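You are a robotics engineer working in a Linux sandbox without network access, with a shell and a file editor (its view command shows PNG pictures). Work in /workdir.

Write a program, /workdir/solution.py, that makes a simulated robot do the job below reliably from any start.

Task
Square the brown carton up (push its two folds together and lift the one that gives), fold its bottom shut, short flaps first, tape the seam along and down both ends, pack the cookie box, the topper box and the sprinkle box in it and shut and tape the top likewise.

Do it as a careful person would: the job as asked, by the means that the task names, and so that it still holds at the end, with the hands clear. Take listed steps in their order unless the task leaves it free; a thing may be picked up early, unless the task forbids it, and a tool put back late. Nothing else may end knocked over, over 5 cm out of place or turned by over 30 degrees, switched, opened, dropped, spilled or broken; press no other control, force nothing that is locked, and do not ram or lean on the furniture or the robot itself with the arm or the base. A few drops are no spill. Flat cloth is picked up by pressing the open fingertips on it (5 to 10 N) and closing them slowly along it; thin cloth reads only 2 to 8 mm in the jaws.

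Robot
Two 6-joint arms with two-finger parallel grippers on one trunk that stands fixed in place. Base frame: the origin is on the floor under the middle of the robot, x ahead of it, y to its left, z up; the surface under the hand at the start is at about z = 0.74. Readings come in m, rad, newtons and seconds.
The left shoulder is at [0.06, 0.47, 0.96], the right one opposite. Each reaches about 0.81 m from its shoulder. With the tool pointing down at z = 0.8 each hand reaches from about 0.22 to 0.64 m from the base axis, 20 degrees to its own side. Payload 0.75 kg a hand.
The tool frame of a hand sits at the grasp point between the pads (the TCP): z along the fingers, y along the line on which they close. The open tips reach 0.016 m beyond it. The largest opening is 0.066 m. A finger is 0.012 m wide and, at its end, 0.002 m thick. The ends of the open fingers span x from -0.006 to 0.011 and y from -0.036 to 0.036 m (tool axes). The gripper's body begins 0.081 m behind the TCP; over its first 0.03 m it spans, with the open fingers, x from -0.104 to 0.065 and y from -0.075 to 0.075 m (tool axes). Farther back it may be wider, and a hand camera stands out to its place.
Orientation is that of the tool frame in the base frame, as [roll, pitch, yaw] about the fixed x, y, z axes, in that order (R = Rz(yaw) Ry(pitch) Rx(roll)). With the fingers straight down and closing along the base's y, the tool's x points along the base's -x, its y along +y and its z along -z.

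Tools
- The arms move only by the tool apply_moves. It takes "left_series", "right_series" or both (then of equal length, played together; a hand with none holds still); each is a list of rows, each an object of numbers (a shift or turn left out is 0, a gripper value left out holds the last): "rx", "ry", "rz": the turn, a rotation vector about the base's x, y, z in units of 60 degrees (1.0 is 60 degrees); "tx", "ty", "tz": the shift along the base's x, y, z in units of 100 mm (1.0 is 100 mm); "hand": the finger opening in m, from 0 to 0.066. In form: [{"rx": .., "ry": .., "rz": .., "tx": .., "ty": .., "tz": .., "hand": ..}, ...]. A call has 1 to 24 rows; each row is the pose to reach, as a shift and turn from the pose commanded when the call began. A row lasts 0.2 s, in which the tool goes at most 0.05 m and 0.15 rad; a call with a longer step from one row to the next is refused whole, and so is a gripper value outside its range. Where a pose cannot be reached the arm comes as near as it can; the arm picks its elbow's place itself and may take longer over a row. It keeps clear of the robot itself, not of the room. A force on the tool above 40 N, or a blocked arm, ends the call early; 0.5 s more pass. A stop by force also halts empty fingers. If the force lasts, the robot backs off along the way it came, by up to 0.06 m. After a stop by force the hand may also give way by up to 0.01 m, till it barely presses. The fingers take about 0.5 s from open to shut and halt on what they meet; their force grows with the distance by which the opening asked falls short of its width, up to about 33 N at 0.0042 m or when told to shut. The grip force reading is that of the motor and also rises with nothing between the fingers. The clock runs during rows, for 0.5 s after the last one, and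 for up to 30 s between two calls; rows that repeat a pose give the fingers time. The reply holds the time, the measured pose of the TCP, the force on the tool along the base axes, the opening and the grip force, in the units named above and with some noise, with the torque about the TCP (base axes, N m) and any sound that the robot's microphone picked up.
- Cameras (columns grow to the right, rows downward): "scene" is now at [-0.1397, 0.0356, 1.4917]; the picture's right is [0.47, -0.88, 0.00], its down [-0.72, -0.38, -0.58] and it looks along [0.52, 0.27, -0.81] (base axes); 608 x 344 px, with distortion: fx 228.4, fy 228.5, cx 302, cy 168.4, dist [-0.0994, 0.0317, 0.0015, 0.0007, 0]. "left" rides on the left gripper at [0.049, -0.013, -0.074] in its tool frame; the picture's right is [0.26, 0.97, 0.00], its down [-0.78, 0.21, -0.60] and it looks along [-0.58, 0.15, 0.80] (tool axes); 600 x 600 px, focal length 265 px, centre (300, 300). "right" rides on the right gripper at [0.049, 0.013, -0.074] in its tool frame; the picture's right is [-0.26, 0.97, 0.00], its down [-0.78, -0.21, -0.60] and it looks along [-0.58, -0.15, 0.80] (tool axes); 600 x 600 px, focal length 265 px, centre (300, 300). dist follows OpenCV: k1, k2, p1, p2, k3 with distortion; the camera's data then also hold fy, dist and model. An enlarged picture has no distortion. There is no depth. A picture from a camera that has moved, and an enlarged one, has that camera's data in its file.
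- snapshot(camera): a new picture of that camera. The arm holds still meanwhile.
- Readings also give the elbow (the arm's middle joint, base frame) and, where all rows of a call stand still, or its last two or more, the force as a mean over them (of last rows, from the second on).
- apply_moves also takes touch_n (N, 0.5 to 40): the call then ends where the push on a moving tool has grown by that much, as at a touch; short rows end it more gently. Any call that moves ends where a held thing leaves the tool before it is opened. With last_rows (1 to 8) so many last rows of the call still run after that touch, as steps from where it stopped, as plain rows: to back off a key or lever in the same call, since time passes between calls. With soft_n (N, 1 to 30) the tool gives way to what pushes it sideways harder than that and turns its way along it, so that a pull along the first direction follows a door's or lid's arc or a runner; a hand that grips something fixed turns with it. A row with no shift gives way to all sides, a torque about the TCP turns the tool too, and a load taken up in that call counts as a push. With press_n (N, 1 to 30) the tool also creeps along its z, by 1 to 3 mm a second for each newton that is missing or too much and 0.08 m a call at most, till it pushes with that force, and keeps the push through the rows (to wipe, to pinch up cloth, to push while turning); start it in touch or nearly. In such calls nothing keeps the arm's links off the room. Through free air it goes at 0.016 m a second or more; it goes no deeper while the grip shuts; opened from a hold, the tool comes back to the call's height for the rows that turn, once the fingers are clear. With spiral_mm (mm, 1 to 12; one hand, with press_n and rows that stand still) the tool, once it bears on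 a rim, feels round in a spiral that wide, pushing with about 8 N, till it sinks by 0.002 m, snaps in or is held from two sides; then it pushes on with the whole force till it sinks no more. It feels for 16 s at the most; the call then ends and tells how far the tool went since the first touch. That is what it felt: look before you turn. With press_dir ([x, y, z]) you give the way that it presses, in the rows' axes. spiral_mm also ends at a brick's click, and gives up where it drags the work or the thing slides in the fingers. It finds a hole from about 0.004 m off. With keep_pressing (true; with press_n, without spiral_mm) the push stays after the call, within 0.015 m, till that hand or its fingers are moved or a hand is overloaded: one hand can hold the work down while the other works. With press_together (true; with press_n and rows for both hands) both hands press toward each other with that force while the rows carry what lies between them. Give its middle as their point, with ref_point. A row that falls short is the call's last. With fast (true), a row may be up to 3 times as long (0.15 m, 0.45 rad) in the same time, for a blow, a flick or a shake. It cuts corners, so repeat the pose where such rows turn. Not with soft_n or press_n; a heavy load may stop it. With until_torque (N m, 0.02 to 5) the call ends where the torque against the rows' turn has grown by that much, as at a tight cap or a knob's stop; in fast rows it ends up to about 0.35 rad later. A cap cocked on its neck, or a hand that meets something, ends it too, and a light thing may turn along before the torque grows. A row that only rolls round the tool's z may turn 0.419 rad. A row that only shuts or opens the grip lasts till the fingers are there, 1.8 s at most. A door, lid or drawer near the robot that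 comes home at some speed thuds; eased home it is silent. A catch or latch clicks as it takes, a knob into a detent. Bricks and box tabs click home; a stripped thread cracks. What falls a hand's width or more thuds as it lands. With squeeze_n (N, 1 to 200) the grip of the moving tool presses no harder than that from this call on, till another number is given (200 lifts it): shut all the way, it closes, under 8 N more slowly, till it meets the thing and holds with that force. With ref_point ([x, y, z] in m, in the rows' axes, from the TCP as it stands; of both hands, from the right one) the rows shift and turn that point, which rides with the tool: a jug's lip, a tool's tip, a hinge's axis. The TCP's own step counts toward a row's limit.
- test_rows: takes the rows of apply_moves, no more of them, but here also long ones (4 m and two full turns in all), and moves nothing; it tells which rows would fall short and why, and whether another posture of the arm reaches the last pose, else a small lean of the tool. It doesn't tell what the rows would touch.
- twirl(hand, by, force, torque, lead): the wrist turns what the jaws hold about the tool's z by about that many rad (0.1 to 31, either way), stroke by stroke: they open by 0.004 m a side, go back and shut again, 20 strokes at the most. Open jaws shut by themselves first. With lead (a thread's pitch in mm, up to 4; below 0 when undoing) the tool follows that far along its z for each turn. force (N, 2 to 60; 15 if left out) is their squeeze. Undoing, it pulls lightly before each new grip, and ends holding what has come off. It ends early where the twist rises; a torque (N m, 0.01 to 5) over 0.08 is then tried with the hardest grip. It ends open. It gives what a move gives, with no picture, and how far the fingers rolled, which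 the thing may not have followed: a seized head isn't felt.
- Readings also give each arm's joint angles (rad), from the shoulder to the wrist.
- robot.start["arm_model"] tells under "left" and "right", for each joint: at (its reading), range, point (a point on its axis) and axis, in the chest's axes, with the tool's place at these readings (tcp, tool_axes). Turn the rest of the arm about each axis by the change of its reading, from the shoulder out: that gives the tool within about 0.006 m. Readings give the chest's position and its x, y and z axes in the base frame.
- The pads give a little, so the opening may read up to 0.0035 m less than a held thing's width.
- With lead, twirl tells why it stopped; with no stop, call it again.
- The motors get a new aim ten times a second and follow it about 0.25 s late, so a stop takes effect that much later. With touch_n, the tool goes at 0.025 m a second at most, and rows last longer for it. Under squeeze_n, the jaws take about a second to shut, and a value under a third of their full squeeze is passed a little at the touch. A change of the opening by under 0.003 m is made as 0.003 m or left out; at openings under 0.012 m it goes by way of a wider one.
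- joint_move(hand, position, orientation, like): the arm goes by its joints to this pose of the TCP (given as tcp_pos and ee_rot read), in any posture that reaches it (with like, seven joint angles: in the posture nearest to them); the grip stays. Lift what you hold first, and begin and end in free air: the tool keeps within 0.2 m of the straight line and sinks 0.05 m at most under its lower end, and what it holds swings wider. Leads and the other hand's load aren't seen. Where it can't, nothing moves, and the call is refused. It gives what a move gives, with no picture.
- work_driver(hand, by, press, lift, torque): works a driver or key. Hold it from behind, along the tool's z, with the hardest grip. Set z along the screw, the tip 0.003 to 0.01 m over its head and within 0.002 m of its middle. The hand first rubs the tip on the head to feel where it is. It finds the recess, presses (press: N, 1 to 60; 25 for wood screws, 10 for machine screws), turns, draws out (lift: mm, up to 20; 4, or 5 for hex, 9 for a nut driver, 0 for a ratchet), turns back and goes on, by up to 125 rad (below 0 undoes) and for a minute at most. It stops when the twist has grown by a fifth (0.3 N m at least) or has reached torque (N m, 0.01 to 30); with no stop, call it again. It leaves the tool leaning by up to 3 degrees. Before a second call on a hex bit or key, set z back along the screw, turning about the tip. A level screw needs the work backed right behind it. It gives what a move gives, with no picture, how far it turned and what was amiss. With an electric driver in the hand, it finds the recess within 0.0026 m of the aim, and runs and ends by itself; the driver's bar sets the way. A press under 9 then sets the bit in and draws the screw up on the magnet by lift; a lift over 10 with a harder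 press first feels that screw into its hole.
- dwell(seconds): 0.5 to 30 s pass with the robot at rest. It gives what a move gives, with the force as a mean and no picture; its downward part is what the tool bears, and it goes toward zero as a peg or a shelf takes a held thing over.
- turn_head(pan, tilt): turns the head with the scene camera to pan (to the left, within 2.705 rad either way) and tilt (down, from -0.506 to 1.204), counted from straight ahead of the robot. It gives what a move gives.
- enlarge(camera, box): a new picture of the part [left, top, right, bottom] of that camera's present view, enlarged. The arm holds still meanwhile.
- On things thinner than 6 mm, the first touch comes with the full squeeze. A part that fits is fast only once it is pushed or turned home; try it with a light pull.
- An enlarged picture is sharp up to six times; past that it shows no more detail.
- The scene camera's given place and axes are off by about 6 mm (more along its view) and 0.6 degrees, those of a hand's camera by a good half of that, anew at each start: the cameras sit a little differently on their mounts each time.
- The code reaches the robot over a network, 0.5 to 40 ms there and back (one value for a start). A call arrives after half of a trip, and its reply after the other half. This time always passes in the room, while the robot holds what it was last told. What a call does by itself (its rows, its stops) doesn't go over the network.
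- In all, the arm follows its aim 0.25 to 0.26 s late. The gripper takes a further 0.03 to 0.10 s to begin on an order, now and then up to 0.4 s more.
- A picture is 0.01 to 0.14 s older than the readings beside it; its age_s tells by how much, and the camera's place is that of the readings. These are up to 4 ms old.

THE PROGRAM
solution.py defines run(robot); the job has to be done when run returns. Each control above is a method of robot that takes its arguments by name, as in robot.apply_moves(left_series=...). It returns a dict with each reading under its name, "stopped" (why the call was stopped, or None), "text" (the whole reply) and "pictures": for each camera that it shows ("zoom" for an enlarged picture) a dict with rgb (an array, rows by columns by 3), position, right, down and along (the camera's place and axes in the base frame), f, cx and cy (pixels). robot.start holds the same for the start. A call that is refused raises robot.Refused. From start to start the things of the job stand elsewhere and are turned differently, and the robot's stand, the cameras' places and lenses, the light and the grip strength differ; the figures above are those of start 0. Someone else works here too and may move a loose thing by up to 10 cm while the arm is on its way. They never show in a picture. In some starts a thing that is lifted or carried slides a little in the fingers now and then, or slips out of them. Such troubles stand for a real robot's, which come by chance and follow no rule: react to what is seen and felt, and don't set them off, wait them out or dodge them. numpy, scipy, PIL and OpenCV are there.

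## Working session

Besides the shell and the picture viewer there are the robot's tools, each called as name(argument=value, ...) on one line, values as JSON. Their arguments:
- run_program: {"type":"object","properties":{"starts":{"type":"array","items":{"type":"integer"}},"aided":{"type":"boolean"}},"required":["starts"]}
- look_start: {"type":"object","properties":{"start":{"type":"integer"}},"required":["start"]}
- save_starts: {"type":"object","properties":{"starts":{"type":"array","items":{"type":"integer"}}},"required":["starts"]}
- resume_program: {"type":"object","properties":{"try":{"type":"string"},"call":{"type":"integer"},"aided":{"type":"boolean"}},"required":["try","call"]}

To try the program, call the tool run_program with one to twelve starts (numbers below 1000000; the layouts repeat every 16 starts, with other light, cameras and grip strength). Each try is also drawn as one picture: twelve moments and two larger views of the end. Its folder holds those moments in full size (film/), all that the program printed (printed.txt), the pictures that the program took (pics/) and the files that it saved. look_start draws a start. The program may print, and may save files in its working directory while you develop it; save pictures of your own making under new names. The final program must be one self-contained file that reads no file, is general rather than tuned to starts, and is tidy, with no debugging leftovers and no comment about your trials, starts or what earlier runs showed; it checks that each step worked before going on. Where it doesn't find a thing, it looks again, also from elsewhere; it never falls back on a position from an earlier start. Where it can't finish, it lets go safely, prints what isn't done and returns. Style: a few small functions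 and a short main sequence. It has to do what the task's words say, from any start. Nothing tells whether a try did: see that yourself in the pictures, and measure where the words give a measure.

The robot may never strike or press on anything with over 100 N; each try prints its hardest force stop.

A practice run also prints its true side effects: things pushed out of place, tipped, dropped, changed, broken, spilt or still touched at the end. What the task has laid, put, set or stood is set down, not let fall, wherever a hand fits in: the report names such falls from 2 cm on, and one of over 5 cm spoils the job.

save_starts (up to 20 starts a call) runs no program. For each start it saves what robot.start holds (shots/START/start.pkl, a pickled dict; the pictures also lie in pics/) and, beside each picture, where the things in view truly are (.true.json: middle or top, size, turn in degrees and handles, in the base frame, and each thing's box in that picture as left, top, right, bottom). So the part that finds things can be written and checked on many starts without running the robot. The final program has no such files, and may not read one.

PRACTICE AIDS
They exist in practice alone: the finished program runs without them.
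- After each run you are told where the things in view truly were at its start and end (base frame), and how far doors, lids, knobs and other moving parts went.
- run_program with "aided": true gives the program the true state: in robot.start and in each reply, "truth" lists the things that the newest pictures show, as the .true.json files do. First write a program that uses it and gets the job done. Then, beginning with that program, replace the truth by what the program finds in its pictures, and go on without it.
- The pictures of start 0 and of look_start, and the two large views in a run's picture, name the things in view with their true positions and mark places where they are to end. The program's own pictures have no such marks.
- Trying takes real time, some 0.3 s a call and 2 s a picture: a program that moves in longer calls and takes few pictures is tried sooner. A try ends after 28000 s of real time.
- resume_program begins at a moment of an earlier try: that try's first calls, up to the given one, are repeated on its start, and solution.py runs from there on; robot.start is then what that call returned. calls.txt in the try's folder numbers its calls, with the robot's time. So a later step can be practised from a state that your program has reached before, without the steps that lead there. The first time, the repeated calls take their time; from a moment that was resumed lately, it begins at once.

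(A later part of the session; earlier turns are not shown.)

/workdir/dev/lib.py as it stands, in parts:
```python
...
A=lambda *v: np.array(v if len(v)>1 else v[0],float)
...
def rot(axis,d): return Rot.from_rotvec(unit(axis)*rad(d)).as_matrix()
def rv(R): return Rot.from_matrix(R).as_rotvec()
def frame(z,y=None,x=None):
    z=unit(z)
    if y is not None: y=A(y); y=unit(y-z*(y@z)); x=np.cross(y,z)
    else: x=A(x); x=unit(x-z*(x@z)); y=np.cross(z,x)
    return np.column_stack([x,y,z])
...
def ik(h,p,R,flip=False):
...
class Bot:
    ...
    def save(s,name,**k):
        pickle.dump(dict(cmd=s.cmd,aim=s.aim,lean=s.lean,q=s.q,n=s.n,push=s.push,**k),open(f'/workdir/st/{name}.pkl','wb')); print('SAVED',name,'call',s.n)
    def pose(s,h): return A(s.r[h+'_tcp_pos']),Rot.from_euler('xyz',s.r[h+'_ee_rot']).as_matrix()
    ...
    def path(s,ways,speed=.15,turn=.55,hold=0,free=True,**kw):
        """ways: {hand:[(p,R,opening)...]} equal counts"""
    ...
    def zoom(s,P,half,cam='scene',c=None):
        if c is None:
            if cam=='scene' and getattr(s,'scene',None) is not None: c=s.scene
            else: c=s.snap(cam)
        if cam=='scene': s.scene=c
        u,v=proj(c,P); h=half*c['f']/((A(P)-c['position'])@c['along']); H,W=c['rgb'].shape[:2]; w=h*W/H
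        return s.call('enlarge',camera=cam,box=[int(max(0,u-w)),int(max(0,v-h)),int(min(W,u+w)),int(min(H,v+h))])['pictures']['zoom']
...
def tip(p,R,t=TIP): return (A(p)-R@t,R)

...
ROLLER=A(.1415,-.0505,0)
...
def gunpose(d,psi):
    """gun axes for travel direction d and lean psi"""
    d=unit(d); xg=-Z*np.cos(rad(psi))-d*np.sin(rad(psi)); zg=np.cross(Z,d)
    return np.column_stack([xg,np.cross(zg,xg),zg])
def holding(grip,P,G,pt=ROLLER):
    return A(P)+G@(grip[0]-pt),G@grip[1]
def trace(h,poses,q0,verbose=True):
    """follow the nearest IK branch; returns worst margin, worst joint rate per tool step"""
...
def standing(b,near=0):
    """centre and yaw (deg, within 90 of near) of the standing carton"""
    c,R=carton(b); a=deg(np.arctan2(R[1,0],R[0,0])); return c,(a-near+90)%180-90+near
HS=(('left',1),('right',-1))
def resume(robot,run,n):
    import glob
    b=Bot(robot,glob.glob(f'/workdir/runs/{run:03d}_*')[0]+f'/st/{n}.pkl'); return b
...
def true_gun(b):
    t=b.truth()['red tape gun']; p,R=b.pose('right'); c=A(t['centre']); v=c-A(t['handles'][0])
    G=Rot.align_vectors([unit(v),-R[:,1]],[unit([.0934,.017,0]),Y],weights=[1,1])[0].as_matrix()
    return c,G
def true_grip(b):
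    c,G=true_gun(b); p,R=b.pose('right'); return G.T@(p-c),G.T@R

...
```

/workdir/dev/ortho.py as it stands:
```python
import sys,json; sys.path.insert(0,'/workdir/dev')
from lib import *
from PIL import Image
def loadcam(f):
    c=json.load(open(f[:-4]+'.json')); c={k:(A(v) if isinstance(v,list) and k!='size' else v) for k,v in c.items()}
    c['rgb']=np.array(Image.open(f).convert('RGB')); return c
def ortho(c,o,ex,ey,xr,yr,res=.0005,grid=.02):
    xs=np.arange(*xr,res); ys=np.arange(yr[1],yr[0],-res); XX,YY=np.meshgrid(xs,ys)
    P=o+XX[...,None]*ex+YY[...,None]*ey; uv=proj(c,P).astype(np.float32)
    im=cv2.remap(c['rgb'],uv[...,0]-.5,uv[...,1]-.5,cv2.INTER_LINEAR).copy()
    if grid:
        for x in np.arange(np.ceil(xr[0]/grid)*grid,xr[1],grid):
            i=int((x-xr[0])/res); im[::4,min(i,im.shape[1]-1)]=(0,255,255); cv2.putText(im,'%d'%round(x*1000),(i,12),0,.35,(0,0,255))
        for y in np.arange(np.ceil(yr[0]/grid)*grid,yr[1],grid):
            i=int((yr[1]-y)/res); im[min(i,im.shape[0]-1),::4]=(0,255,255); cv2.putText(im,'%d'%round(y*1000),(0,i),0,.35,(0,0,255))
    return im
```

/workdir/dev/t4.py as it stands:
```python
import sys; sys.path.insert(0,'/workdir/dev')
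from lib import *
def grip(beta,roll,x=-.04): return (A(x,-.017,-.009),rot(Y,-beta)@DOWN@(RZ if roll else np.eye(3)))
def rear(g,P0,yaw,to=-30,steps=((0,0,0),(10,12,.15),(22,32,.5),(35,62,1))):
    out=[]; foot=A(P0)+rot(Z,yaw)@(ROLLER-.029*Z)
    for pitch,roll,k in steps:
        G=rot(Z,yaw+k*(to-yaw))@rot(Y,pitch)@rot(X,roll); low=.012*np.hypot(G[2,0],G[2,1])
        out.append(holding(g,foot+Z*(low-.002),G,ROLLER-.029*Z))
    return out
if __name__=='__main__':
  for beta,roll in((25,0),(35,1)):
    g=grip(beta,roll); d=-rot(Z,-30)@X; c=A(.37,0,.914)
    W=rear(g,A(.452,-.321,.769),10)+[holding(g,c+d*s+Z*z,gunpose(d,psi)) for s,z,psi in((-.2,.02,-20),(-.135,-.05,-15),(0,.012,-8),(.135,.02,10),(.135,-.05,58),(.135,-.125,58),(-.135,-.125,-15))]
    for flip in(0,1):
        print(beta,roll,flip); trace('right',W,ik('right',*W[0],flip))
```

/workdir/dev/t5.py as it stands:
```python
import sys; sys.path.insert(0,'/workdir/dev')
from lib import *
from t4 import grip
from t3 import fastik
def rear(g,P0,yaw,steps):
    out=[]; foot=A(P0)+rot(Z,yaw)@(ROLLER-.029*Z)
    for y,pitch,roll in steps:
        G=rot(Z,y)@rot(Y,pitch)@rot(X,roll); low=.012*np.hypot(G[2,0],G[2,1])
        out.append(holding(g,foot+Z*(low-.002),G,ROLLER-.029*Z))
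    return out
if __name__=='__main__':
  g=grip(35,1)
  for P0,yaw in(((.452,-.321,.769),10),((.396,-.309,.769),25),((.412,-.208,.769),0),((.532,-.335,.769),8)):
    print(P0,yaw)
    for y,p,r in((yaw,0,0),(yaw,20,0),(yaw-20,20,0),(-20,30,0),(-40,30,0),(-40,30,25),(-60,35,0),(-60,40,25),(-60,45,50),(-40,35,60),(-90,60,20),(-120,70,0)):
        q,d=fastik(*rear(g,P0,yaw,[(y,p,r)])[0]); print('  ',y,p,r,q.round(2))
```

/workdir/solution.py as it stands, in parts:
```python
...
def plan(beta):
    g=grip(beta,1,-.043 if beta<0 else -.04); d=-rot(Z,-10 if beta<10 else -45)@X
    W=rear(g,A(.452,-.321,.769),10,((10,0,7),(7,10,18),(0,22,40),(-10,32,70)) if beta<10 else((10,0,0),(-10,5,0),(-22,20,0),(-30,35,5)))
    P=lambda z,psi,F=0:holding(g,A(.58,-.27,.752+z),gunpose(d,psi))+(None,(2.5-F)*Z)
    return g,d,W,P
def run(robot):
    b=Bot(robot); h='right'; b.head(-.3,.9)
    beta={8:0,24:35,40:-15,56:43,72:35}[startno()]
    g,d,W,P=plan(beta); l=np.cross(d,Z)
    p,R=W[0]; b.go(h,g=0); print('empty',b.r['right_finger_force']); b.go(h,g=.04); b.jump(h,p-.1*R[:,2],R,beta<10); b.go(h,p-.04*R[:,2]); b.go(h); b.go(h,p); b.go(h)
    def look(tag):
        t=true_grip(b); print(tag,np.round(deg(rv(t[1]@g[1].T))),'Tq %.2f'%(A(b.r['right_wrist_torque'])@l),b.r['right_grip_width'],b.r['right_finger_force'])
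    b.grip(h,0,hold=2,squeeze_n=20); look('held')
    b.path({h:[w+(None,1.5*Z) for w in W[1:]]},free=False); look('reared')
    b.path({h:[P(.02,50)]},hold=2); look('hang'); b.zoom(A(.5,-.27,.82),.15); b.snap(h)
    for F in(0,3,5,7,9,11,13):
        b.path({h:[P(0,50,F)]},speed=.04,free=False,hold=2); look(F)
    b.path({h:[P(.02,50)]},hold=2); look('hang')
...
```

```bash
cd /workdir; sed -i 's/-10 if beta<10 else -45/-10 if beta<10 else -30/; s/P=lambda z,psi,F=0:holding(g,A(.58,-.27,.752+z),gunpose(d,psi))/P=lambda z,psi,F=0:holding(g,A(.58 if beta<10 else .5,-.25,.752+z),gunpose(d,psi if beta<10 else -28))/' solution.py; sed -i 's/for F in(0,3,5,7,9,11,13)/for F in(0,3,5,7,9,11,13,15)/' solution.py; python3 solution.py
```

```text
0 (np.float64(0.1130909291678126), np.float64(0.0516697765164611), array([ 0.1408,  0.6089,  1.9932, -1.2979, -1.4108, -0.3553]))
   [ 0.416 -0.345  0.758] [ 0.41  0.42  2.42 -2.72  0.33 -0.21] wrist [ 0.3  -0.36  0.92] 0.33 0.00
   [ 0.43  -0.282  0.775] [ 0.65  0.45  2.15 -1.16  0.41 -1.26] wrist [ 0.33 -0.26  0.95] 0.33 0.17
   [ 0.461 -0.254  0.823] [ 0.59  0.47  1.77 -0.31  0.78 -1.96] wrist [ 0.41 -0.23  1.02] 0.33 0.17
   [ 0.499 -0.251  0.868] [ 0.45  0.53  1.46  0.04  1.1  -2.14] wrist [ 0.49 -0.26  1.07] 0.33 0.17
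   [ 0.604 -0.3    0.917] [ 0.    0.7   1.33  1.15  1.18 -1.31] wrist [ 0.57 -0.47  1.02] 0.33 0.17
35 (np.float64(0.3348288791864018), np.float64(0.16824666350144568), array([ 0.0036,  0.7023,  1.3262,  1.1524,  1.1759, -1.3106]))
-15 (np.float64(0.07757967975122115), np.float64(0.048405359207848164), array([ 0.1284,  0.7621,  1.8092, -1.3962, -1.6575, -0.3202]))
43 (np.float64(0.23296756690174014), np.float64(0.12440346370866573), array([ 0.0227,  0.7347,  1.1958,  0.9839,  1.254 , -1.1606]))
```

run_program(starts=[8,24,40,56], aided=true)

```text
start 8: the program ran to its end; ended at 29 s after 23 calls; force stops 0; side effects: tape gun is still touched; picture: runs/038_start8/film.png
truly, at the start (base frame, m): brown carton middle [0.423, 0.14, 0.742], turned -90.0 degrees; cookie box middle [0.437, 0.342, 0.759], turned 0.0 degrees; brown carton inside top [0.381, 0.14, 0.818], turned -90.0 degrees; topper box middle [0.613, 0.227, 0.757], turned -118.0 degrees; sprinkle box middle [0.621, -0.114, 0.758], turned -77.0 degrees; brown carton back bottom flap middle [0.337, -0.01, 0.751], turned to 0.0 degrees (shut 90.0, open 0.0); brown carton back wall middle [0.423, -0.01, 0.751], turned to 178.0 degrees (shut 90.0, open 0.0); brown carton front bottom flap middle [0.337, 0.14, 0.742], turned to 0.0 degrees (shut 90.0, open 0.0); brown carton back top flap middle [0.509, -0.01, 0.751], turned to 0.0 degrees (shut 90.0, open 0.0); brown carton left bottom flap middle [0.34, 0.175, 0.748], turned to 0.0 degrees (shut 90.0, open 0.0); brown carton left wall middle [0.423, 0.175, 0.748], turned to 2.0 degrees (shut 90.0, open 0.0); brown carton left top flap middle [0.505, 0.175, 0.748], turned to 0.0 degrees (shut 90.0, open 0.0); brown carton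 front top flap middle [0.509, 0.14, 0.742], turned to 0.0 degrees (shut 90.0, open 0.0); red tape gun middle [0.452, -0.321, 0.769], turned 10.0 degrees
truly, at the end (base frame, m): brown carton middle [0.423, 0.14, 0.742], turned -90.0 degrees; cookie box middle [0.437, 0.342, 0.759], turned 0.0 degrees; brown carton inside top [0.381, 0.14, 0.818], turned -90.0 degrees; topper box middle [0.613, 0.227, 0.757], turned -118.0 degrees; sprinkle box middle [0.621, -0.114, 0.758], turned -77.0 degrees; red tape gun middle [0.496, -0.222, 0.892], turned -6.0 degrees; brown carton back wall middle [0.423, -0.01, 0.751], turned to 178.0 degrees (shut 90.0, open 0.0); brown carton back top flap middle [0.509, -0.01, 0.751], turned to 0.0 degrees (shut 90.0, open 0.0); brown carton back bottom flap middle [0.337, -0.01, 0.751], turned to 0.0 degrees (shut 90.0, open 0.0); brown carton left wall middle [0.423, 0.175, 0.748], turned to 2.0 degrees (shut 90.0, open 0.0); brown carton left bottom flap middle [0.34, 0.175, 0.748], turned to 0.0 degrees (shut 90.0, open 0.0); brown carton left top flap middle [0.505, 0.175, 0.748], turned to 0.0 degrees (shut 90.0, open 0.0); brown carton front bottom flap middle [0.337, 0.14, 0.742], turned to 0.0 degrees (shut 90.0, open 0.0); brown carton front top flap middle [0.509, 0.14, 0.742], turned to 0.0 degrees (shut 90.0, open 0.0); small dropper bottle middle [0.358, -0.529, 0.773], turned -115.0 degrees; small dropper bottle middle [0.398, -0.571, 0.773], turned -90.0 degrees
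truly, parts that move: brown carton back bottom flap turns from 90 (shut) to 0 (open) degrees: 0 at the start, 0 to 0 on the way, 0 at the end; brown carton back wall turns from 90 (shut) to 0 (open) degrees: 178 at the start, 178 to 178 on the way, 178 at the end; brown carton front bottom flap turns from 90 (shut) to 0 (open) degrees: 0 at the start, 0 to 0 on the way, 0 at the end; brown carton back top flap turns from 90 (shut) to 0 (open) degrees: 0 at the start, 0 to 0 on the way, 0 at the end; brown carton left bottom flap turns from 90 (shut) to 0 (open) degrees: 0 at the start, 0 to 0 on the way, 0 at the end; brown carton left wall turns from 90 (shut) to 0 (open) degrees: 2 at the start, 2 to 2 on the way, 2 at the end; brown carton left top flap turns from 90 (shut) to 0 (open) degrees: 0 at the start, 0 to 0 on the way, 0 at the end; brown carton front top flap turns from 90 (shut) to 0 (open) degrees: 0 at the start, 0 to 0 on the way, 0 at the end
empty 26.3
held [-0. -1. -0.] Tq -0.22 0.0232 18.2
reared [-0. -2. -1.] Tq -0.18 0.022 19.0
hang [-0. -2. -1.] Tq 0.29 0.022 19.4
0 [-0. -2. -1.] Tq 0.21 0.022 19.4
3 [-0. -2. -1.] Tq 0.07 0.022 19.3
5 [-0. -2. -1.] Tq -0.06 0.022 19.0
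7 [-0. -2. -1.] Tq -0.26 0.022 19.0
9 [-0. -2. -1.] Tq -0.32 0.022 19.3
11 [-0. -2. -1.] Tq -0.52 0.022 20.0
13 [-0. -2. -2.] Tq -0.44 0.022 20.2
15 [-0. -2. -2.] Tq -0.54 0.022 20.3
hang [-0. -4. -1.] Tq 0.21 0.022 18.2

start 24: the program ran to its end; ended at 29 s after 23 calls; force stops 0; side effects: tape gun is still touched; picture: runs/038_start24/film.png
truly, at the start (base frame, m): cookie box middle [0.437, 0.342, 0.759], turned 0.0 degrees; brown carton inside top [0.381, 0.14, 0.818], turned -90.0 degrees; topper box middle [0.613, 0.227, 0.757], turned -118.0 degrees; sprinkle box middle [0.621, -0.114, 0.758], turned -77.0 degrees; brown carton back bottom flap middle [0.337, -0.01, 0.751], turned to 0.0 degrees (shut 90.0, open 0.0); brown carton back wall middle [0.423, -0.01, 0.751], turned to 178.0 degrees (shut 90.0, open 0.0); brown carton back top flap middle [0.509, -0.01, 0.751], turned to 0.0 degrees (shut 90.0, open 0.0); brown carton front bottom flap middle [0.337, 0.14, 0.742], turned to 0.0 degrees (shut 90.0, open 0.0); brown carton left bottom flap middle [0.34, 0.175, 0.748], turned to 0.0 degrees (shut 90.0, open 0.0); brown carton left wall middle [0.423, 0.175, 0.748], turned to 2.0 degrees (shut 90.0, open 0.0); brown carton left top flap middle [0.505, 0.175, 0.748], turned to 0.0 degrees (shut 90.0, open 0.0); red tape gun middle [0.452, -0.321, 0.769], turned 10.0 degrees
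truly, at the end (base frame, m): cookie box middle [0.437, 0.342, 0.759], turned 0.0 degrees; brown carton inside top [0.381, 0.14, 0.818], turned -90.0 degrees; topper box middle [0.613, 0.227, 0.757], turned -118.0 degrees; sprinkle box middle [0.621, -0.114, 0.758], turned -77.0 degrees; red tape gun middle [0.588, -0.316, 0.87], turned -165.0 degrees; brown carton right top flap middle [0.505, -0.045, 0.744], turned to -0.0 degrees (shut 90.0, open 0.0); brown carton left bottom flap middle [0.34, 0.175, 0.748], turned to 0.0 degrees (shut 90.0, open 0.0); brown carton back top flap middle [0.509, -0.01, 0.751], turned to 0.0 degrees (shut 90.0, open 0.0); brown carton left wall middle [0.423, 0.175, 0.748], turned to 2.0 degrees (shut 90.0, open 0.0); brown carton front bottom flap middle [0.337, 0.14, 0.742], turned to 0.0 degrees (shut 90.0, open 0.0); small dropper bottle middle [0.358, -0.529, 0.773], turned -115.0 degrees; small dropper bottle middle [0.398, -0.571, 0.773], turned -90.0 degrees; brown carton back wall middle [0.423, -0.01, 0.751], turned to 178.0 degrees (shut 90.0, open 0.0); brown carton left top flap middle [0.505, 0.175, 0.748], turned to 0.0 degrees (shut 90.0, open 0.0); striped tea towel middle [0.657, -0.646, 0.767], its own corners [[0.67, -0.504, 0.766], [0.592, -0.646, 0.745], [0.738, -0.748, 0.747], [0.728, -0.662, 0.745]], 20% lying open; brown carton front top flap middle [0.509, 0.14, 0.742], turned to 0.0 degrees (shut 90.0, open 0.0)
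truly, parts that move: brown carton back bottom flap turns from 90 (shut) to 0 (open) degrees: 0 at the start, 0 to 0 on the way, 0 at the end; brown carton back wall turns from 90 (shut) to 0 (open) degrees: 178 at the start, 178 to 178 on the way, 178 at the end; brown carton back top flap turns from 90 (shut) to 0 (open) degrees: 0 at the start, 0 to 0 on the way, 0 at the end; brown carton front bottom flap turns from 90 (shut) to 0 (open) degrees: 0 at the start, 0 to 0 on the way, 0 at the end; brown carton left bottom flap turns from 90 (shut) to 0 (open) degrees: 0 at the start, 0 to 0 on the way, 0 at the end; brown carton left wall turns from 90 (shut) to 0 (open) degrees: 2 at the start, 2 to 2 on the way, 2 at the end; brown carton left top flap turns from 90 (shut) to 0 (open) degrees: 0 at the start, 0 to 0 on the way, 0 at the end; brown carton right top flap turns from 90 (shut) to 0 (open) degrees: -0 at the start, -0 to -0 on the way, -0 at the end
empty 16.6
held [-0. -0. -1.] Tq -0.20 0.0228 21.5
reared [ 0.  1. -1.] Tq -0.07 0.0219 21.1
hang [ 0. 27. -1.] Tq -0.02 0.0219 21.2
0 [ 0. 27. -1.] Tq 0.02 0.0219 21.1
3 [ 0. 27. -1.] Tq 0.22 0.0219 21.0
5 [ 0. 28. -1.] Tq 0.28 0.0219 21.2
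7 [ 0. 28. -1.] Tq 0.40 0.0219 21.0
9 [ 0. 29. -1.] Tq 0.49 0.0221 20.9
11 [ 0. 30. -0.] Tq 0.47 0.0223 21.1
13 [-0. 31.  0.] Tq 0.50 0.0224 20.4
15 [-0. 32.  1.] Tq 0.40 0.0228 21.1
hang [ 0. 23. -1.] Tq -0.15 0.0219 20.7

start 40: the program ran to its end; ended at 28 s after 23 calls; force stops 0; side effects: tape gun is still touched; picture: runs/038_start40/film.png
truly, at the start (base frame, m): brown carton middle [0.423, 0.14, 0.742], turned -90.0 degrees; cookie box middle [0.437, 0.342, 0.759], turned 0.0 degrees; brown carton inside top [0.381, 0.14, 0.818], turned -90.0 degrees; topper box middle [0.613, 0.227, 0.757], turned -118.0 degrees; sprinkle box middle [0.621, -0.114, 0.758], turned -77.0 degrees; brown carton back bottom flap middle [0.337, -0.01, 0.751], turned to 0.0 degrees (shut 90.0, open 0.0); brown carton back wall middle [0.423, -0.01, 0.751], turned to 178.0 degrees (shut 90.0, open 0.0); brown carton left bottom flap middle [0.341, 0.175, 0.748], turned to 0.0 degrees (shut 90.0, open 0.0); brown carton back top flap middle [0.509, -0.01, 0.751], turned to 0.0 degrees (shut 90.0, open 0.0); brown carton left wall middle [0.423, 0.175, 0.748], turned to 2.0 degrees (shut 90.0, open 0.0); brown carton front bottom flap middle [0.337, 0.14, 0.742], turned to 0.0 degrees (shut 90.0, open 0.0); brown carton left top flap middle [0.505, 0.175, 0.748], turned to 0.0 degrees (shut 90.0, open 0.0); brown carton front top flap middle [0.509, 0.14, 0.742], turned to 0.0 degrees (shut 90.0, open 0.0); red tape gun middle [0.452, -0.321, 0.769], turned 10.0 degrees
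truly, at the end (base frame, m): brown carton middle [0.423, 0.14, 0.742], turned -90.0 degrees; cookie box middle [0.437, 0.342, 0.759], turned 0.0 degrees; brown carton inside top [0.381, 0.14, 0.818], turned -90.0 degrees; topper box middle [0.613, 0.227, 0.757], turned -118.0 degrees; sprinkle box middle [0.621, -0.114, 0.758], turned -77.0 degrees; red tape gun middle [0.501, -0.222, 0.89], turned -3.0 degrees; brown carton back wall middle [0.423, -0.01, 0.751], turned to 178.0 degrees (shut 90.0, open 0.0); brown carton back top flap middle [0.509, -0.01, 0.751], turned to 0.0 degrees (shut 90.0, open 0.0); brown carton left bottom flap middle [0.341, 0.175, 0.748], turned to 0.0 degrees (shut 90.0, open 0.0); brown carton back bottom flap middle [0.337, -0.01, 0.751], turned to 0.0 degrees (shut 90.0, open 0.0); brown carton left wall middle [0.423, 0.175, 0.748], turned to 2.0 degrees (shut 90.0, open 0.0); brown carton front bottom flap middle [0.337, 0.14, 0.742], turned to 0.0 degrees (shut 90.0, open 0.0); brown carton left top flap middle [0.505, 0.175, 0.748], turned to 0.0 degrees (shut 90.0, open 0.0); brown carton front top flap middle [0.509, 0.14, 0.742], turned to 0.0 degrees (shut 90.0, open 0.0); small dropper bottle middle [0.358, -0.529, 0.773], turned -115.0 degrees; small dropper bottle middle [0.398, -0.571, 0.773], turned -90.0 degrees
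truly, parts that move: brown carton back bottom flap turns from 90 (shut) to 0 (open) degrees: 0 at the start, 0 to 0 on the way, 0 at the end; brown carton back wall turns from 90 (shut) to 0 (open) degrees: 178 at the start, 178 to 178 on the way, 178 at the end; brown carton left bottom flap turns from 90 (shut) to 0 (open) degrees: 0 at the start, 0 to 0 on the way, 0 at the end; brown carton back top flap turns from 90 (shut) to 0 (open) degrees: 0 at the start, 0 to 0 on the way, 0 at the end; brown carton left wall turns from 90 (shut) to 0 (open) degrees: 2 at the start, 2 to 2 on the way, 2 at the end; brown carton front bottom flap turns from 90 (shut) to 0 (open) degrees: 0 at the start, 0 to 0 on the way, 0 at the end; brown carton left top flap turns from 90 (shut) to 0 (open) degrees: 0 at the start, 0 to 0 on the way, 0 at the end; brown carton front top flap turns from 90 (shut) to 0 (open) degrees: 0 at the start, 0 to 0 on the way, 0 at the end
empty 23.3
held [-0. -1. -1.] Tq -0.04 0.0228 19.2
reared [-0. -3. -1.] Tq -0.04 0.0221 19.6
hang [-0. -3. -1.] Tq 0.34 0.0221 19.7
0 [-0. -3. -1.] Tq 0.18 0.0221 19.9
3 [-0. -3. -1.] Tq -0.04 0.0218 19.0
5 [-0. -4. -1.] Tq -0.12 0.0218 19.3
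7 [-0. -4. -1.] Tq -0.35 0.0218 19.1
9 [-0. -4. -1.] Tq -0.38 0.0221 19.8
11 [-0. -4. -1.] Tq -0.48 0.0221 19.7
13 [-0. -5. -2.] Tq -0.52 0.0224 20.4
15 [-0. -6. -3.] Tq -0.57 0.0224 21.3
hang [-0. -7. -0.] Tq 0.20 0.0218 18.6

start 56: the program ran to its end; ended at 30 s after 23 calls; force stops 1, the hardest at 40 N; side effects: none; picture: runs/038_start56/film.png
truly, at the start (base frame, m): brown carton middle [0.423, 0.14, 0.742], turned -90.0 degrees; cookie box middle [0.437, 0.342, 0.759], turned 0.0 degrees; brown carton inside top [0.381, 0.14, 0.818], turned -90.0 degrees; topper box middle [0.613, 0.227, 0.757], turned -118.0 degrees; sprinkle box middle [0.621, -0.114, 0.758], turned -77.0 degrees; brown carton left wall middle [0.423, 0.175, 0.748], turned to 2.0 degrees (shut 90.0, open 0.0); brown carton left bottom flap middle [0.34, 0.175, 0.748], turned to 0.0 degrees (shut 90.0, open 0.0); brown carton back bottom flap middle [0.337, -0.01, 0.751], turned to 0.0 degrees (shut 90.0, open 0.0); brown carton back wall middle [0.423, -0.01, 0.751], turned to 178.0 degrees (shut 90.0, open 0.0); brown carton left top flap middle [0.505, 0.175, 0.748], turned to 0.0 degrees (shut 90.0, open 0.0); brown carton front bottom flap middle [0.337, 0.14, 0.742], turned to 0.0 degrees (shut 90.0, open 0.0); brown carton front top flap middle [0.509, 0.14, 0.742], turned to 0.0 degrees (shut 90.0, open 0.0); brown carton back top flap middle [0.509, -0.01, 0.751], turned to 0.0 degrees (shut 90.0, open 0.0); red tape gun middle [0.452, -0.321, 0.769], turned 10.0 degrees
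truly, at the end (base frame, m): brown carton middle [0.423, 0.14, 0.742], turned -90.0 degrees; cookie box middle [0.437, 0.342, 0.759], turned 0.0 degrees; brown carton inside top [0.381, 0.14, 0.818], turned -90.0 degrees; topper box middle [0.613, 0.227, 0.757], turned -118.0 degrees; sprinkle box middle [0.621, -0.114, 0.758], turned -77.0 degrees; red tape gun middle [0.47, -0.316, 0.769], turned 9.0 degrees; brown carton left wall middle [0.423, 0.175, 0.748], turned to 2.0 degrees (shut 90.0, open 0.0); brown carton left bottom flap middle [0.34, 0.175, 0.748], turned to 0.0 degrees (shut 90.0, open 0.0); brown carton left top flap middle [0.505, 0.175, 0.748], turned to 0.0 degrees (shut 90.0, open 0.0); brown carton front bottom flap middle [0.337, 0.14, 0.742], turned to 0.0 degrees (shut 90.0, open 0.0); brown carton front top flap middle [0.509, 0.14, 0.742], turned to 0.0 degrees (shut 90.0, open 0.0); brown carton right top flap middle [0.505, -0.045, 0.744], turned to -0.0 degrees (shut 90.0, open 0.0); brown carton back top flap middle [0.509, -0.01, 0.751], turned to 0.0 degrees (shut 90.0, open 0.0); small dropper bottle middle [0.358, -0.529, 0.773], turned -115.0 degrees; small dropper bottle middle [0.398, -0.571, 0.773], turned -90.0 degrees; brown carton back wall middle [0.423, -0.01, 0.751], turned to 178.0 degrees (shut 90.0, open 0.0)
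truly, parts that move: brown carton left wall turns from 90 (shut) to 0 (open) degrees: 2 at the start, 2 to 2 on the way, 2 at the end; brown carton left bottom flap turns from 90 (shut) to 0 (open) degrees: 0 at the start, 0 to 0 on the way, 0 at the end; brown carton back bottom flap turns from 90 (shut) to 0 (open) degrees: 0 at the start, 0 to 0 on the way, 0 at the end; brown carton back wall turns from 90 (shut) to 0 (open) degrees: 178 at the start, 178 to 178 on the way, 178 at the end; brown carton left top flap turns from 90 (shut) to 0 (open) degrees: 0 at the start, 0 to 0 on the way, 0 at the end; brown carton front bottom flap turns from 90 (shut) to 0 (open) degrees: 0 at the start, 0 to 0 on the way, 0 at the end; brown carton front top flap turns from 90 (shut) to 0 (open) degrees: 0 at the start, 0 to 0 on the way, 0 at the end; brown carton back top flap turns from 90 (shut) to 0 (open) degrees: 0 at the start, 0 to 0 on the way, 0 at the end
empty 25.5
STOP stopped in row 2 (right hand): the force on the tool passed its limit at 40 N (the readings are from after the stop); the commanded pose is now the me
held [-0. -6. -0.] Tq -0.03 0.0045 0.0
reared [  5.  29. -20.] Tq -0.01 0.0 17.7
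hang [ -12. -112.   -8.] Tq -0.05 0.0 16.8
0 [ -12. -111.   -8.] Tq 0.05 0.0 16.7
3 [ -12. -112.   -8.] Tq 0.09 0.0 16.8
5 [ -12. -112.   -8.] Tq 0.11 0.0 16.9
7 [ -12. -112.   -8.] Tq 0.11 0.0 16.9
9 [ -12. -113.   -8.] Tq -0.01 0.0 16.5
11 [ -12. -114.   -8.] Tq -0.00 0.0 17.1
13 [ -12. -114.   -8.] Tq -0.00 0.0 16.7
15 [ -12. -114.   -8.] Tq 0.08 0.0 16.7
hang [ -12. -111.   -8.] Tq -0.08 0.0 17.1
```

```bash
cd /workdir
cat > dev/t6.py <<'E'
import sys; sys.path.insert(0,'/workdir/dev')
from lib import *
from ortho import *
ims=[]
for s in(3,5,1,6):
    c=loadcam(f'shots/{s}/pics/000_scene.png')
    ims.append(ortho(c,A(0,0,.74),-Y,X,(-.8,.6),(.1,1.0),res=.0022,grid=.1))
Image.fromarray(np.vstack([np.hstack(ims[:2]),np.hstack(ims[2:])])).save('v/a.png')
def flip(h,s,c0,a0,c1,a1,sense,ph,t0,t1):
    W=[]
    for k in np.linspace(0,1,9):
        Q=rot(Z,a0+(a1-a0)*k)@rot(Y,sense*180*k); c=c0+(c1-c0)*k+Z*.08*np.sin(np.pi*k)
        t=t0-(t0+t1)*k
        R=Q@rot(Y,ph)@rot(X,s*t*-1*-1*-1)@frame(-s*Y,x=Z*start)
        W.append(tip(c+Q@A(0,s*.078,-.015),R))
    return W
for start in(1,-1):
  for sense in(1,-1):
    for ph in(0,20,-20):
        o=[]
        for h,s in HS:
            W=flip(h,s,A(.36,.01,.864),-20,A(.36,.01,.788),-20,sense,ph,-20,-25)
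            r=[trace(h,W,ik(h,*W[0],f),0) for f in(0,1)]; f=int(r[1][0]>r[0][0]); o+=[h,f,round(r[f][0],2),round(r[f][1],2),ik(h,*W[0],f)[3:].round(1),r[f][2][3:].round(1),W[0][1][2,2].round(2),W[-1][1][2,2].round(2)]
        print(start,sense,ph,*o)
E
python3 dev/t6.py
```

```text
1 1 0 left 1 0.3 0.04 [-1.7 -1.2 -2.4] [-1.8 -1.2  0.7] -0.34 -0.42 right 1 0.1 0.04 [-0.5 -0.9 -3. ] [-0.5 -0.9  0.2] -0.34 -0.42
1 1 20 left 1 0.27 0.04 [-1.8 -1.4 -2. ] [-1.9 -1.3  1.2] -0.32 -0.4 right 1 0.52 0.04 [-0.7 -0.9 -2.5] [-0.8 -0.9  0.6] -0.32 -0.4
1 1 -20 left 1 0.24 0.04 [-1.6 -1.2 -2.8] [-1.6 -1.1  0.3] -0.32 -0.4 right 0 -0.1 0.04 [ 2.9  0.9 -0.3] [3.  0.9 2.8] -0.32 -0.4
1 -1 0 left 0 0.37 0.04 [1.4 1.2 0.8] [ 1.4  1.2 -2.4] -0.34 -0.42 right 0 0.07 0.04 [2.6 0.9 0.2] [ 2.7  0.9 -3. ] -0.34 -0.42
1 -1 20 left 0 0.31 0.04 [1.3 1.4 1.2] [ 1.3  1.3 -2. ] -0.32 -0.4 right 0 0.3 0.04 [2.4 0.9 0.6] [ 2.4  0.9 -2.5] -0.32 -0.4
1 -1 -20 left 0 0.17 0.05 [1.6 1.2 0.3] [ 1.6  1.1 -2.9] -0.32 -0.4 right 1 0.2 0.04 [-0.2 -0.9  2.9] [-0.2 -0.9 -0.3] -0.32 -0.4
-1 1 0 left 0 0.43 0.04 [ 1.4  1.2 -2.4] [1.4 1.2 0.7] -0.34 -0.42 right 0 0.01 0.04 [ 2.6  0.9 -3. ] [2.7 0.9 0.2] -0.34 -0.42
-1 1 20 left 0 0.35 0.04 [ 1.3  1.4 -2. ] [1.3 1.3 1.2] -0.32 -0.4 right 0 0.12 0.04 [ 2.4  0.9 -2.5] [2.4 0.9 0.6] -0.32 -0.4
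-1 1 -20 left 0 0.24 0.04 [ 1.6  1.2 -2.8] [1.6 1.1 0.3] -0.32 -0.4 right 1 0.25 0.04 [-0.2 -0.9 -0.3] [-0.2 -0.9  2.8] -0.32 -0.4
-1 -1 0 left 1 0.26 0.04 [-1.7 -1.2  0.8] [-1.8 -1.2 -2.4] -0.34 -0.42 right 1 0.07 0.04 [-0.5 -0.9  0.2] [-0.5 -0.9 -3. ] -0.34 -0.42
-1 -1 20 left 1 0.22 0.04 [-1.8 -1.4  1.2] [-1.9 -1.3 -2. ] -0.32 -0.4 right 1 0.51 0.04 [-0.7 -0.9  0.6] [-0.8 -0.9 -2.5] -0.32 -0.4
-1 -1 -20 left 1 0.17 0.05 [-1.6 -1.2  0.3] [-1.6 -1.1 -2.9] -0.32 -0.4 right 0 0.07 0.04 [2.9 0.9 2.9] [ 3.   0.9 -0.3] -0.32 -0.4
```

View /workdir/v/a.png

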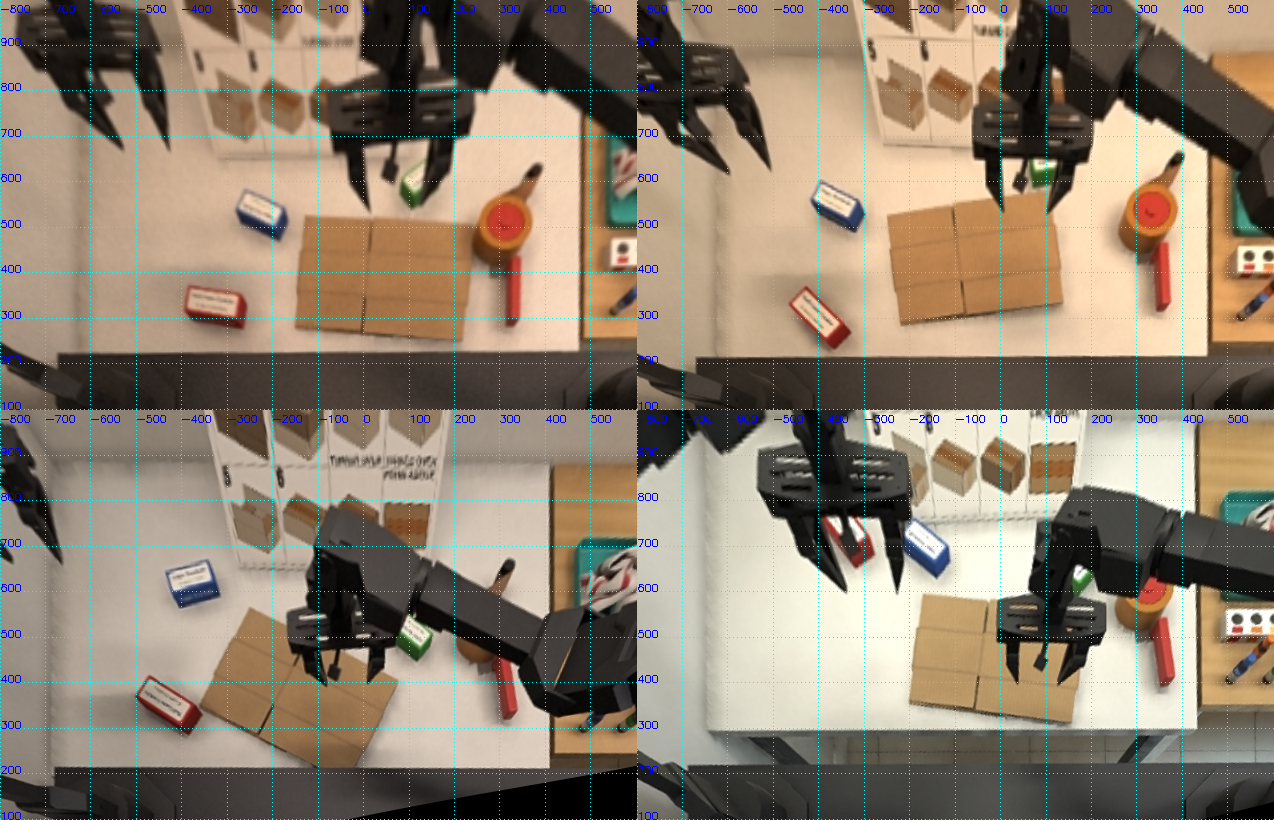

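```bash
cd /workdir; cat > dev/t6.py <<'E'
import sys; sys.path.insert(0,'/workdir/dev')
from lib import *
from ortho import *
ims=[]
for s in range(16):
    c=loadcam(f'shots/{s}/pics/000_scene.png')
    im=ortho(c,A(0,0,.74),-Y,X,(-.7,.55),(.15,.85),res=.003,grid=.1); cv2.putText(im,str(s),(20,60),0,.8,(255,0,0),2); ims.append(im)
Image.fromarray(np.vstack([np.hstack(ims[i:i+4]) for i in range(0,16,4)])).save('v/a.png')
import glob
for f in glob.glob('shots/*/pics/*.true.json'):
    for t in json.load(open(f))['things']:
        if 'leaf' in t['name']: print(f,t)
E
python3 dev/t6.py
```

```text
shots/3/pics/000_scene.true.json {'name': 'carton leaflet', 'centre': [0.74, 0.124, 0.873], 'size': [0.42, 0.193, 0.265], 'yaw': -91.0, 'tilt': 0, 'foot_top_z': [0.74, 1.005], 'box': [221, 9, 333, 88]}
shots/3/pics/000_right.true.json {'name': 'carton leaflet', 'centre': [0.74, 0.124, 0.873], 'size': [0.42, 0.193, 0.265], 'yaw': -91.0, 'tilt': 0, 'foot_top_z': [0.74, 1.005], 'box': [311, 336, 556, 538]}
shots/3/pics/000_left.true.json {'name': 'carton leaflet', 'centre': [0.74, 0.124, 0.873], 'size': [0.42, 0.193, 0.265], 'yaw': -91.0, 'tilt': 0, 'foot_top_z': [0.74, 1.005], 'box': [0, 310, 267, 572]}
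```

View /workdir/v/a.png

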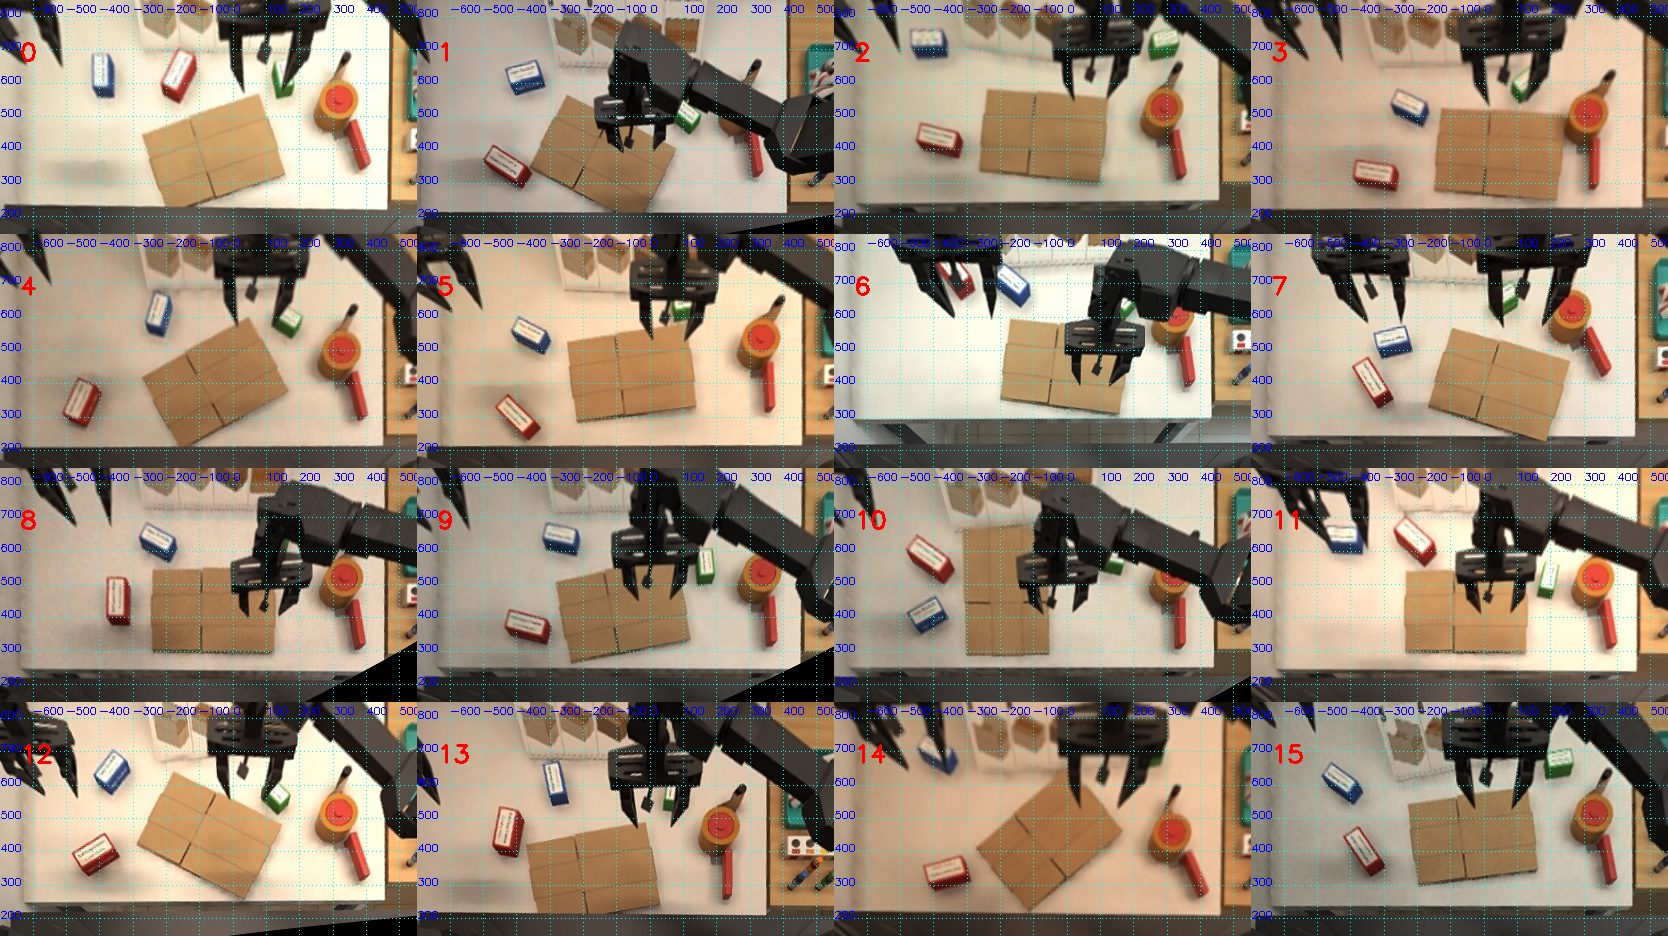

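```bash
cd /workdir; cat runs/036_start11/solution.py | tail -14; cut -c1-150 runs/036_start11/printed.txt | grep -v '!!'; cat > solution.py <<'E'
import sys; sys.path.insert(0,'/workdir/dev')
from lib import *
def run(robot):
    b=resume(robot,35,137); h='right'
    c,a=standing(b); Q=rot(Z,a); d=-Q@X; l=Q@Y
    g=true_grip(b)
    def P(s,z,psi,F=0,cant=0):
        return holding(g,c+d*s+Z*z,rot(d,cant)@gunpose(d,psi))+(None,-d*F+2.5*Z)
    print(P(.135,0,75,0,25)[1][:,2])
    def look(tag):
        cg,G=true_gun(b); r=cg+G@ROLLER-standing(b)[0]; R=b.pose(h)[1]
        print(tag,np.round(A(r@d,r@l,r[2])*1000),'Tq %.2f'%(A(b.r['right_wrist_torque'])@R[:,2]),b.r.get('heard'),np.round(deg(rv(true_grip(b)[1]@g[1].T))))
    b.path({h:[P(.14,.04,62),P(.14,.04,72,0,25)]},speed=.05,free=False,hold=2); look('free'); g=true_grip(b)
    for z in(.04,.032,.024,.016,.008,0,-.008):
        b.path({h:[P(.1253,z,72,7,25)]},speed=.03,free=False,hold=2); look(z)
        if z in(.032,.016,.008,-.008): b.zoom(c+d*.113+.02*Z,.06)
E
```

```text
def run(robot):
    b=resume(robot,35,137); h='right'
    c,a=standing(b); Q=rot(Z,a); d=-Q@X; l=Q@Y
    def look(tag,cam=False):
        b.auto(); cg,G=true_gun(b); r=cg+G@ROLLER-standing(b)[0]; g=true_grip(b)
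        print(b.n,tag,'roller s,l,z',np.round(A(r@d,r@l,r[2])*1000,1),'beta %.0f'%-deg(rv(g[1]@GRIP[1].T))[1],'Tq %.2f'%(A(b.r['right_wrist_torque'])@l),b.r['right_grip_width'],b.r['right_ft_force'])
        if cam: b.zoom(c+.05*Z,.16)
    P=lambda s,z,psi,F=(0,0,0): holding(g,c+d*s+Z*z,gunpose(d,psi))+(None,A(F)+2.5*Z)
    g=true_grip(b)
    for z,F in((.04,6),(.033,7),(.026,8),(.019,9),(.012,10),(.005,11),(-.005,12)): b.path({h:[P(.1253,z,62,-d*F)]},speed=.03,free=False); look('down %d'%F)
    for psi in(50,40,30,20): b.path({h:[P(.1253+.031*max(0,np.sin(rad(psi+26)+np.pi/2)-.2),-.005,psi,-d*6)]},speed=.03,free=False); look('tilt %d'%psi)
    b.path({h:[P(.17,-.005,20)]},speed=.03,free=False); look('off')
    b.path({h:[P(.17,.1,0)]},speed=.05,free=False); look('away')
    b.path({h:[P(0,.1,-5)]},free=True); look('far',1)
138 down 6 roller s,l,z [123.9  -2.7  35.2] beta 3 Tq 0.76 0.0219 [-2.7, 3.1, -7.9]
139 down 7 roller s,l,z [123.8  -1.9  32.5] beta 3 Tq 0.78 0.0219 [-4.7, 1.9, -1.2]
140 down 8 roller s,l,z [123.3  -3.1  24. ] beta 3 Tq 0.72 0.0219 [-5.3, 2.0, -1.7]
141 down 9 roller s,l,z [122.2  -5.   16.3] beta 2 Tq 0.78 0.0223 [-6.1, 1.7, -0.6]
142 down 10 roller s,l,z [120.9  -2.7   6.9] beta 3 Tq 0.82 0.0223 [-6.7, 2.3, 0.0]
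143 down 11 roller s,l,z [119.4  -4.6  -2.3] beta 3 Tq 0.76 0.0228 [-5.8, 2.5, -0.7]
144 down 12 roller s,l,z [117.5  -6.7 -17.8] beta 3 Tq 0.81 0.0232 [-5.4, 1.9, -0.7]
145 tilt 50 roller s,l,z [117.9  -8.6 -13.5] beta 2 Tq 0.20 0.0232 [-1.7, 0.6, -8.4]
146 tilt 40 roller s,l,z [121.   -1.2  -2.6] beta 2 Tq 0.20 0.0232 [-0.5, 0.3, -9.3]
147 tilt 30 roller s,l,z [127.5  -0.1   1.5] beta 2 Tq 0.19 0.0232 [-1.2, 1.1, -8.2]
148 tilt 20 roller s,l,z [132.9   0.2   6.2] beta 2 Tq 0.29 0.0232 [-1.9, 1.4, -7.4]
149 off roller s,l,z [171.9  -3.2  -5.1] beta 3 Tq 0.16 0.023 [2.2, 6.0, -6.3]
150 away roller s,l,z [156.5  14.3 111.5] beta 6 Tq 0.06 0.0219 [0.4, 1.1, -7.4]
151 far roller s,l,z [-19.8  14.8 117.2] beta 8 Tq 0.01 0.0219 [-6.6, -3.0, -5.2]
```

```bash
cd /workdir; head -3 runs/037_start11/calls.txt; grep -n "resum" runs/037_start11/calls.txt | head; tail -5 runs/035_start11/calls.txt | cut -c1-150; head -8 runs/035_start11/printed.txt | cut -c1-150; wc -l runs/03[4567]_start11/calls.txt; awk 'NR>134 && NR<142' runs/037_start11/calls.txt | cut -c1-120
```

```text
1 1.1 s turn_head
2 3.5 s apply_moves
3 4.6 s apply_moves
149 172.2 s enlarge
150 173.3 s apply_moves
151 175.3 s apply_moves
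152 177.0 s apply_moves
153 177.0 s enlarge
134 edge roller s,l,z [121.3  -5.3  56.9] beta 2 Tq 0.27 0.0219 [1.3, 3.2, -4.6]
135 over roller s,l,z [138.4  -2.1  56.8] beta 3 Tq 0.20 0.0219 [1.2, 4.9, -4.6]
136 turned roller s,l,z [142.9   4.2  42.1] beta 3 Tq 0.25 0.0219 [0.1, -0.3, -1.3]
137 wall roller s,l,z [125.    0.5  39.3] beta 3 Tq 0.20 0.0219 [0.2, 5.7, -6.5]
138 down 3 roller s,l,z [125.1   2.6  30.3] beta 4 Tq 0.27 0.0219 [-0.9, 0.4, -2.1]
139 down 4 roller s,l,z [125.1   0.   21.2] beta 3 Tq 0.38 0.0219 [-1.7, 0.8, -1.0]
140 down 5 roller s,l,z [123.5   0.9  10.9] beta 3 Tq 0.47 0.0219 [-2.8, 1.3, -0.9]
141 down 6 roller s,l,z [124.1   1.1  -0.4] beta 4 Tq 0.48 0.0219 [-2.5, 1.9, -1.4]
  140 runs/034_start11/calls.txt
  153 runs/035_start11/calls.txt
  153 runs/036_start11/calls.txt
  157 runs/037_start11/calls.txt
  603 total
135 153.4 s apply_moves
136 156.9 s apply_moves
137 158.0 s apply_moves
138 159.5 s apply_moves
139 160.8 s apply_moves
140 162.2 s apply_moves
141 163.5 s apply_moves
```

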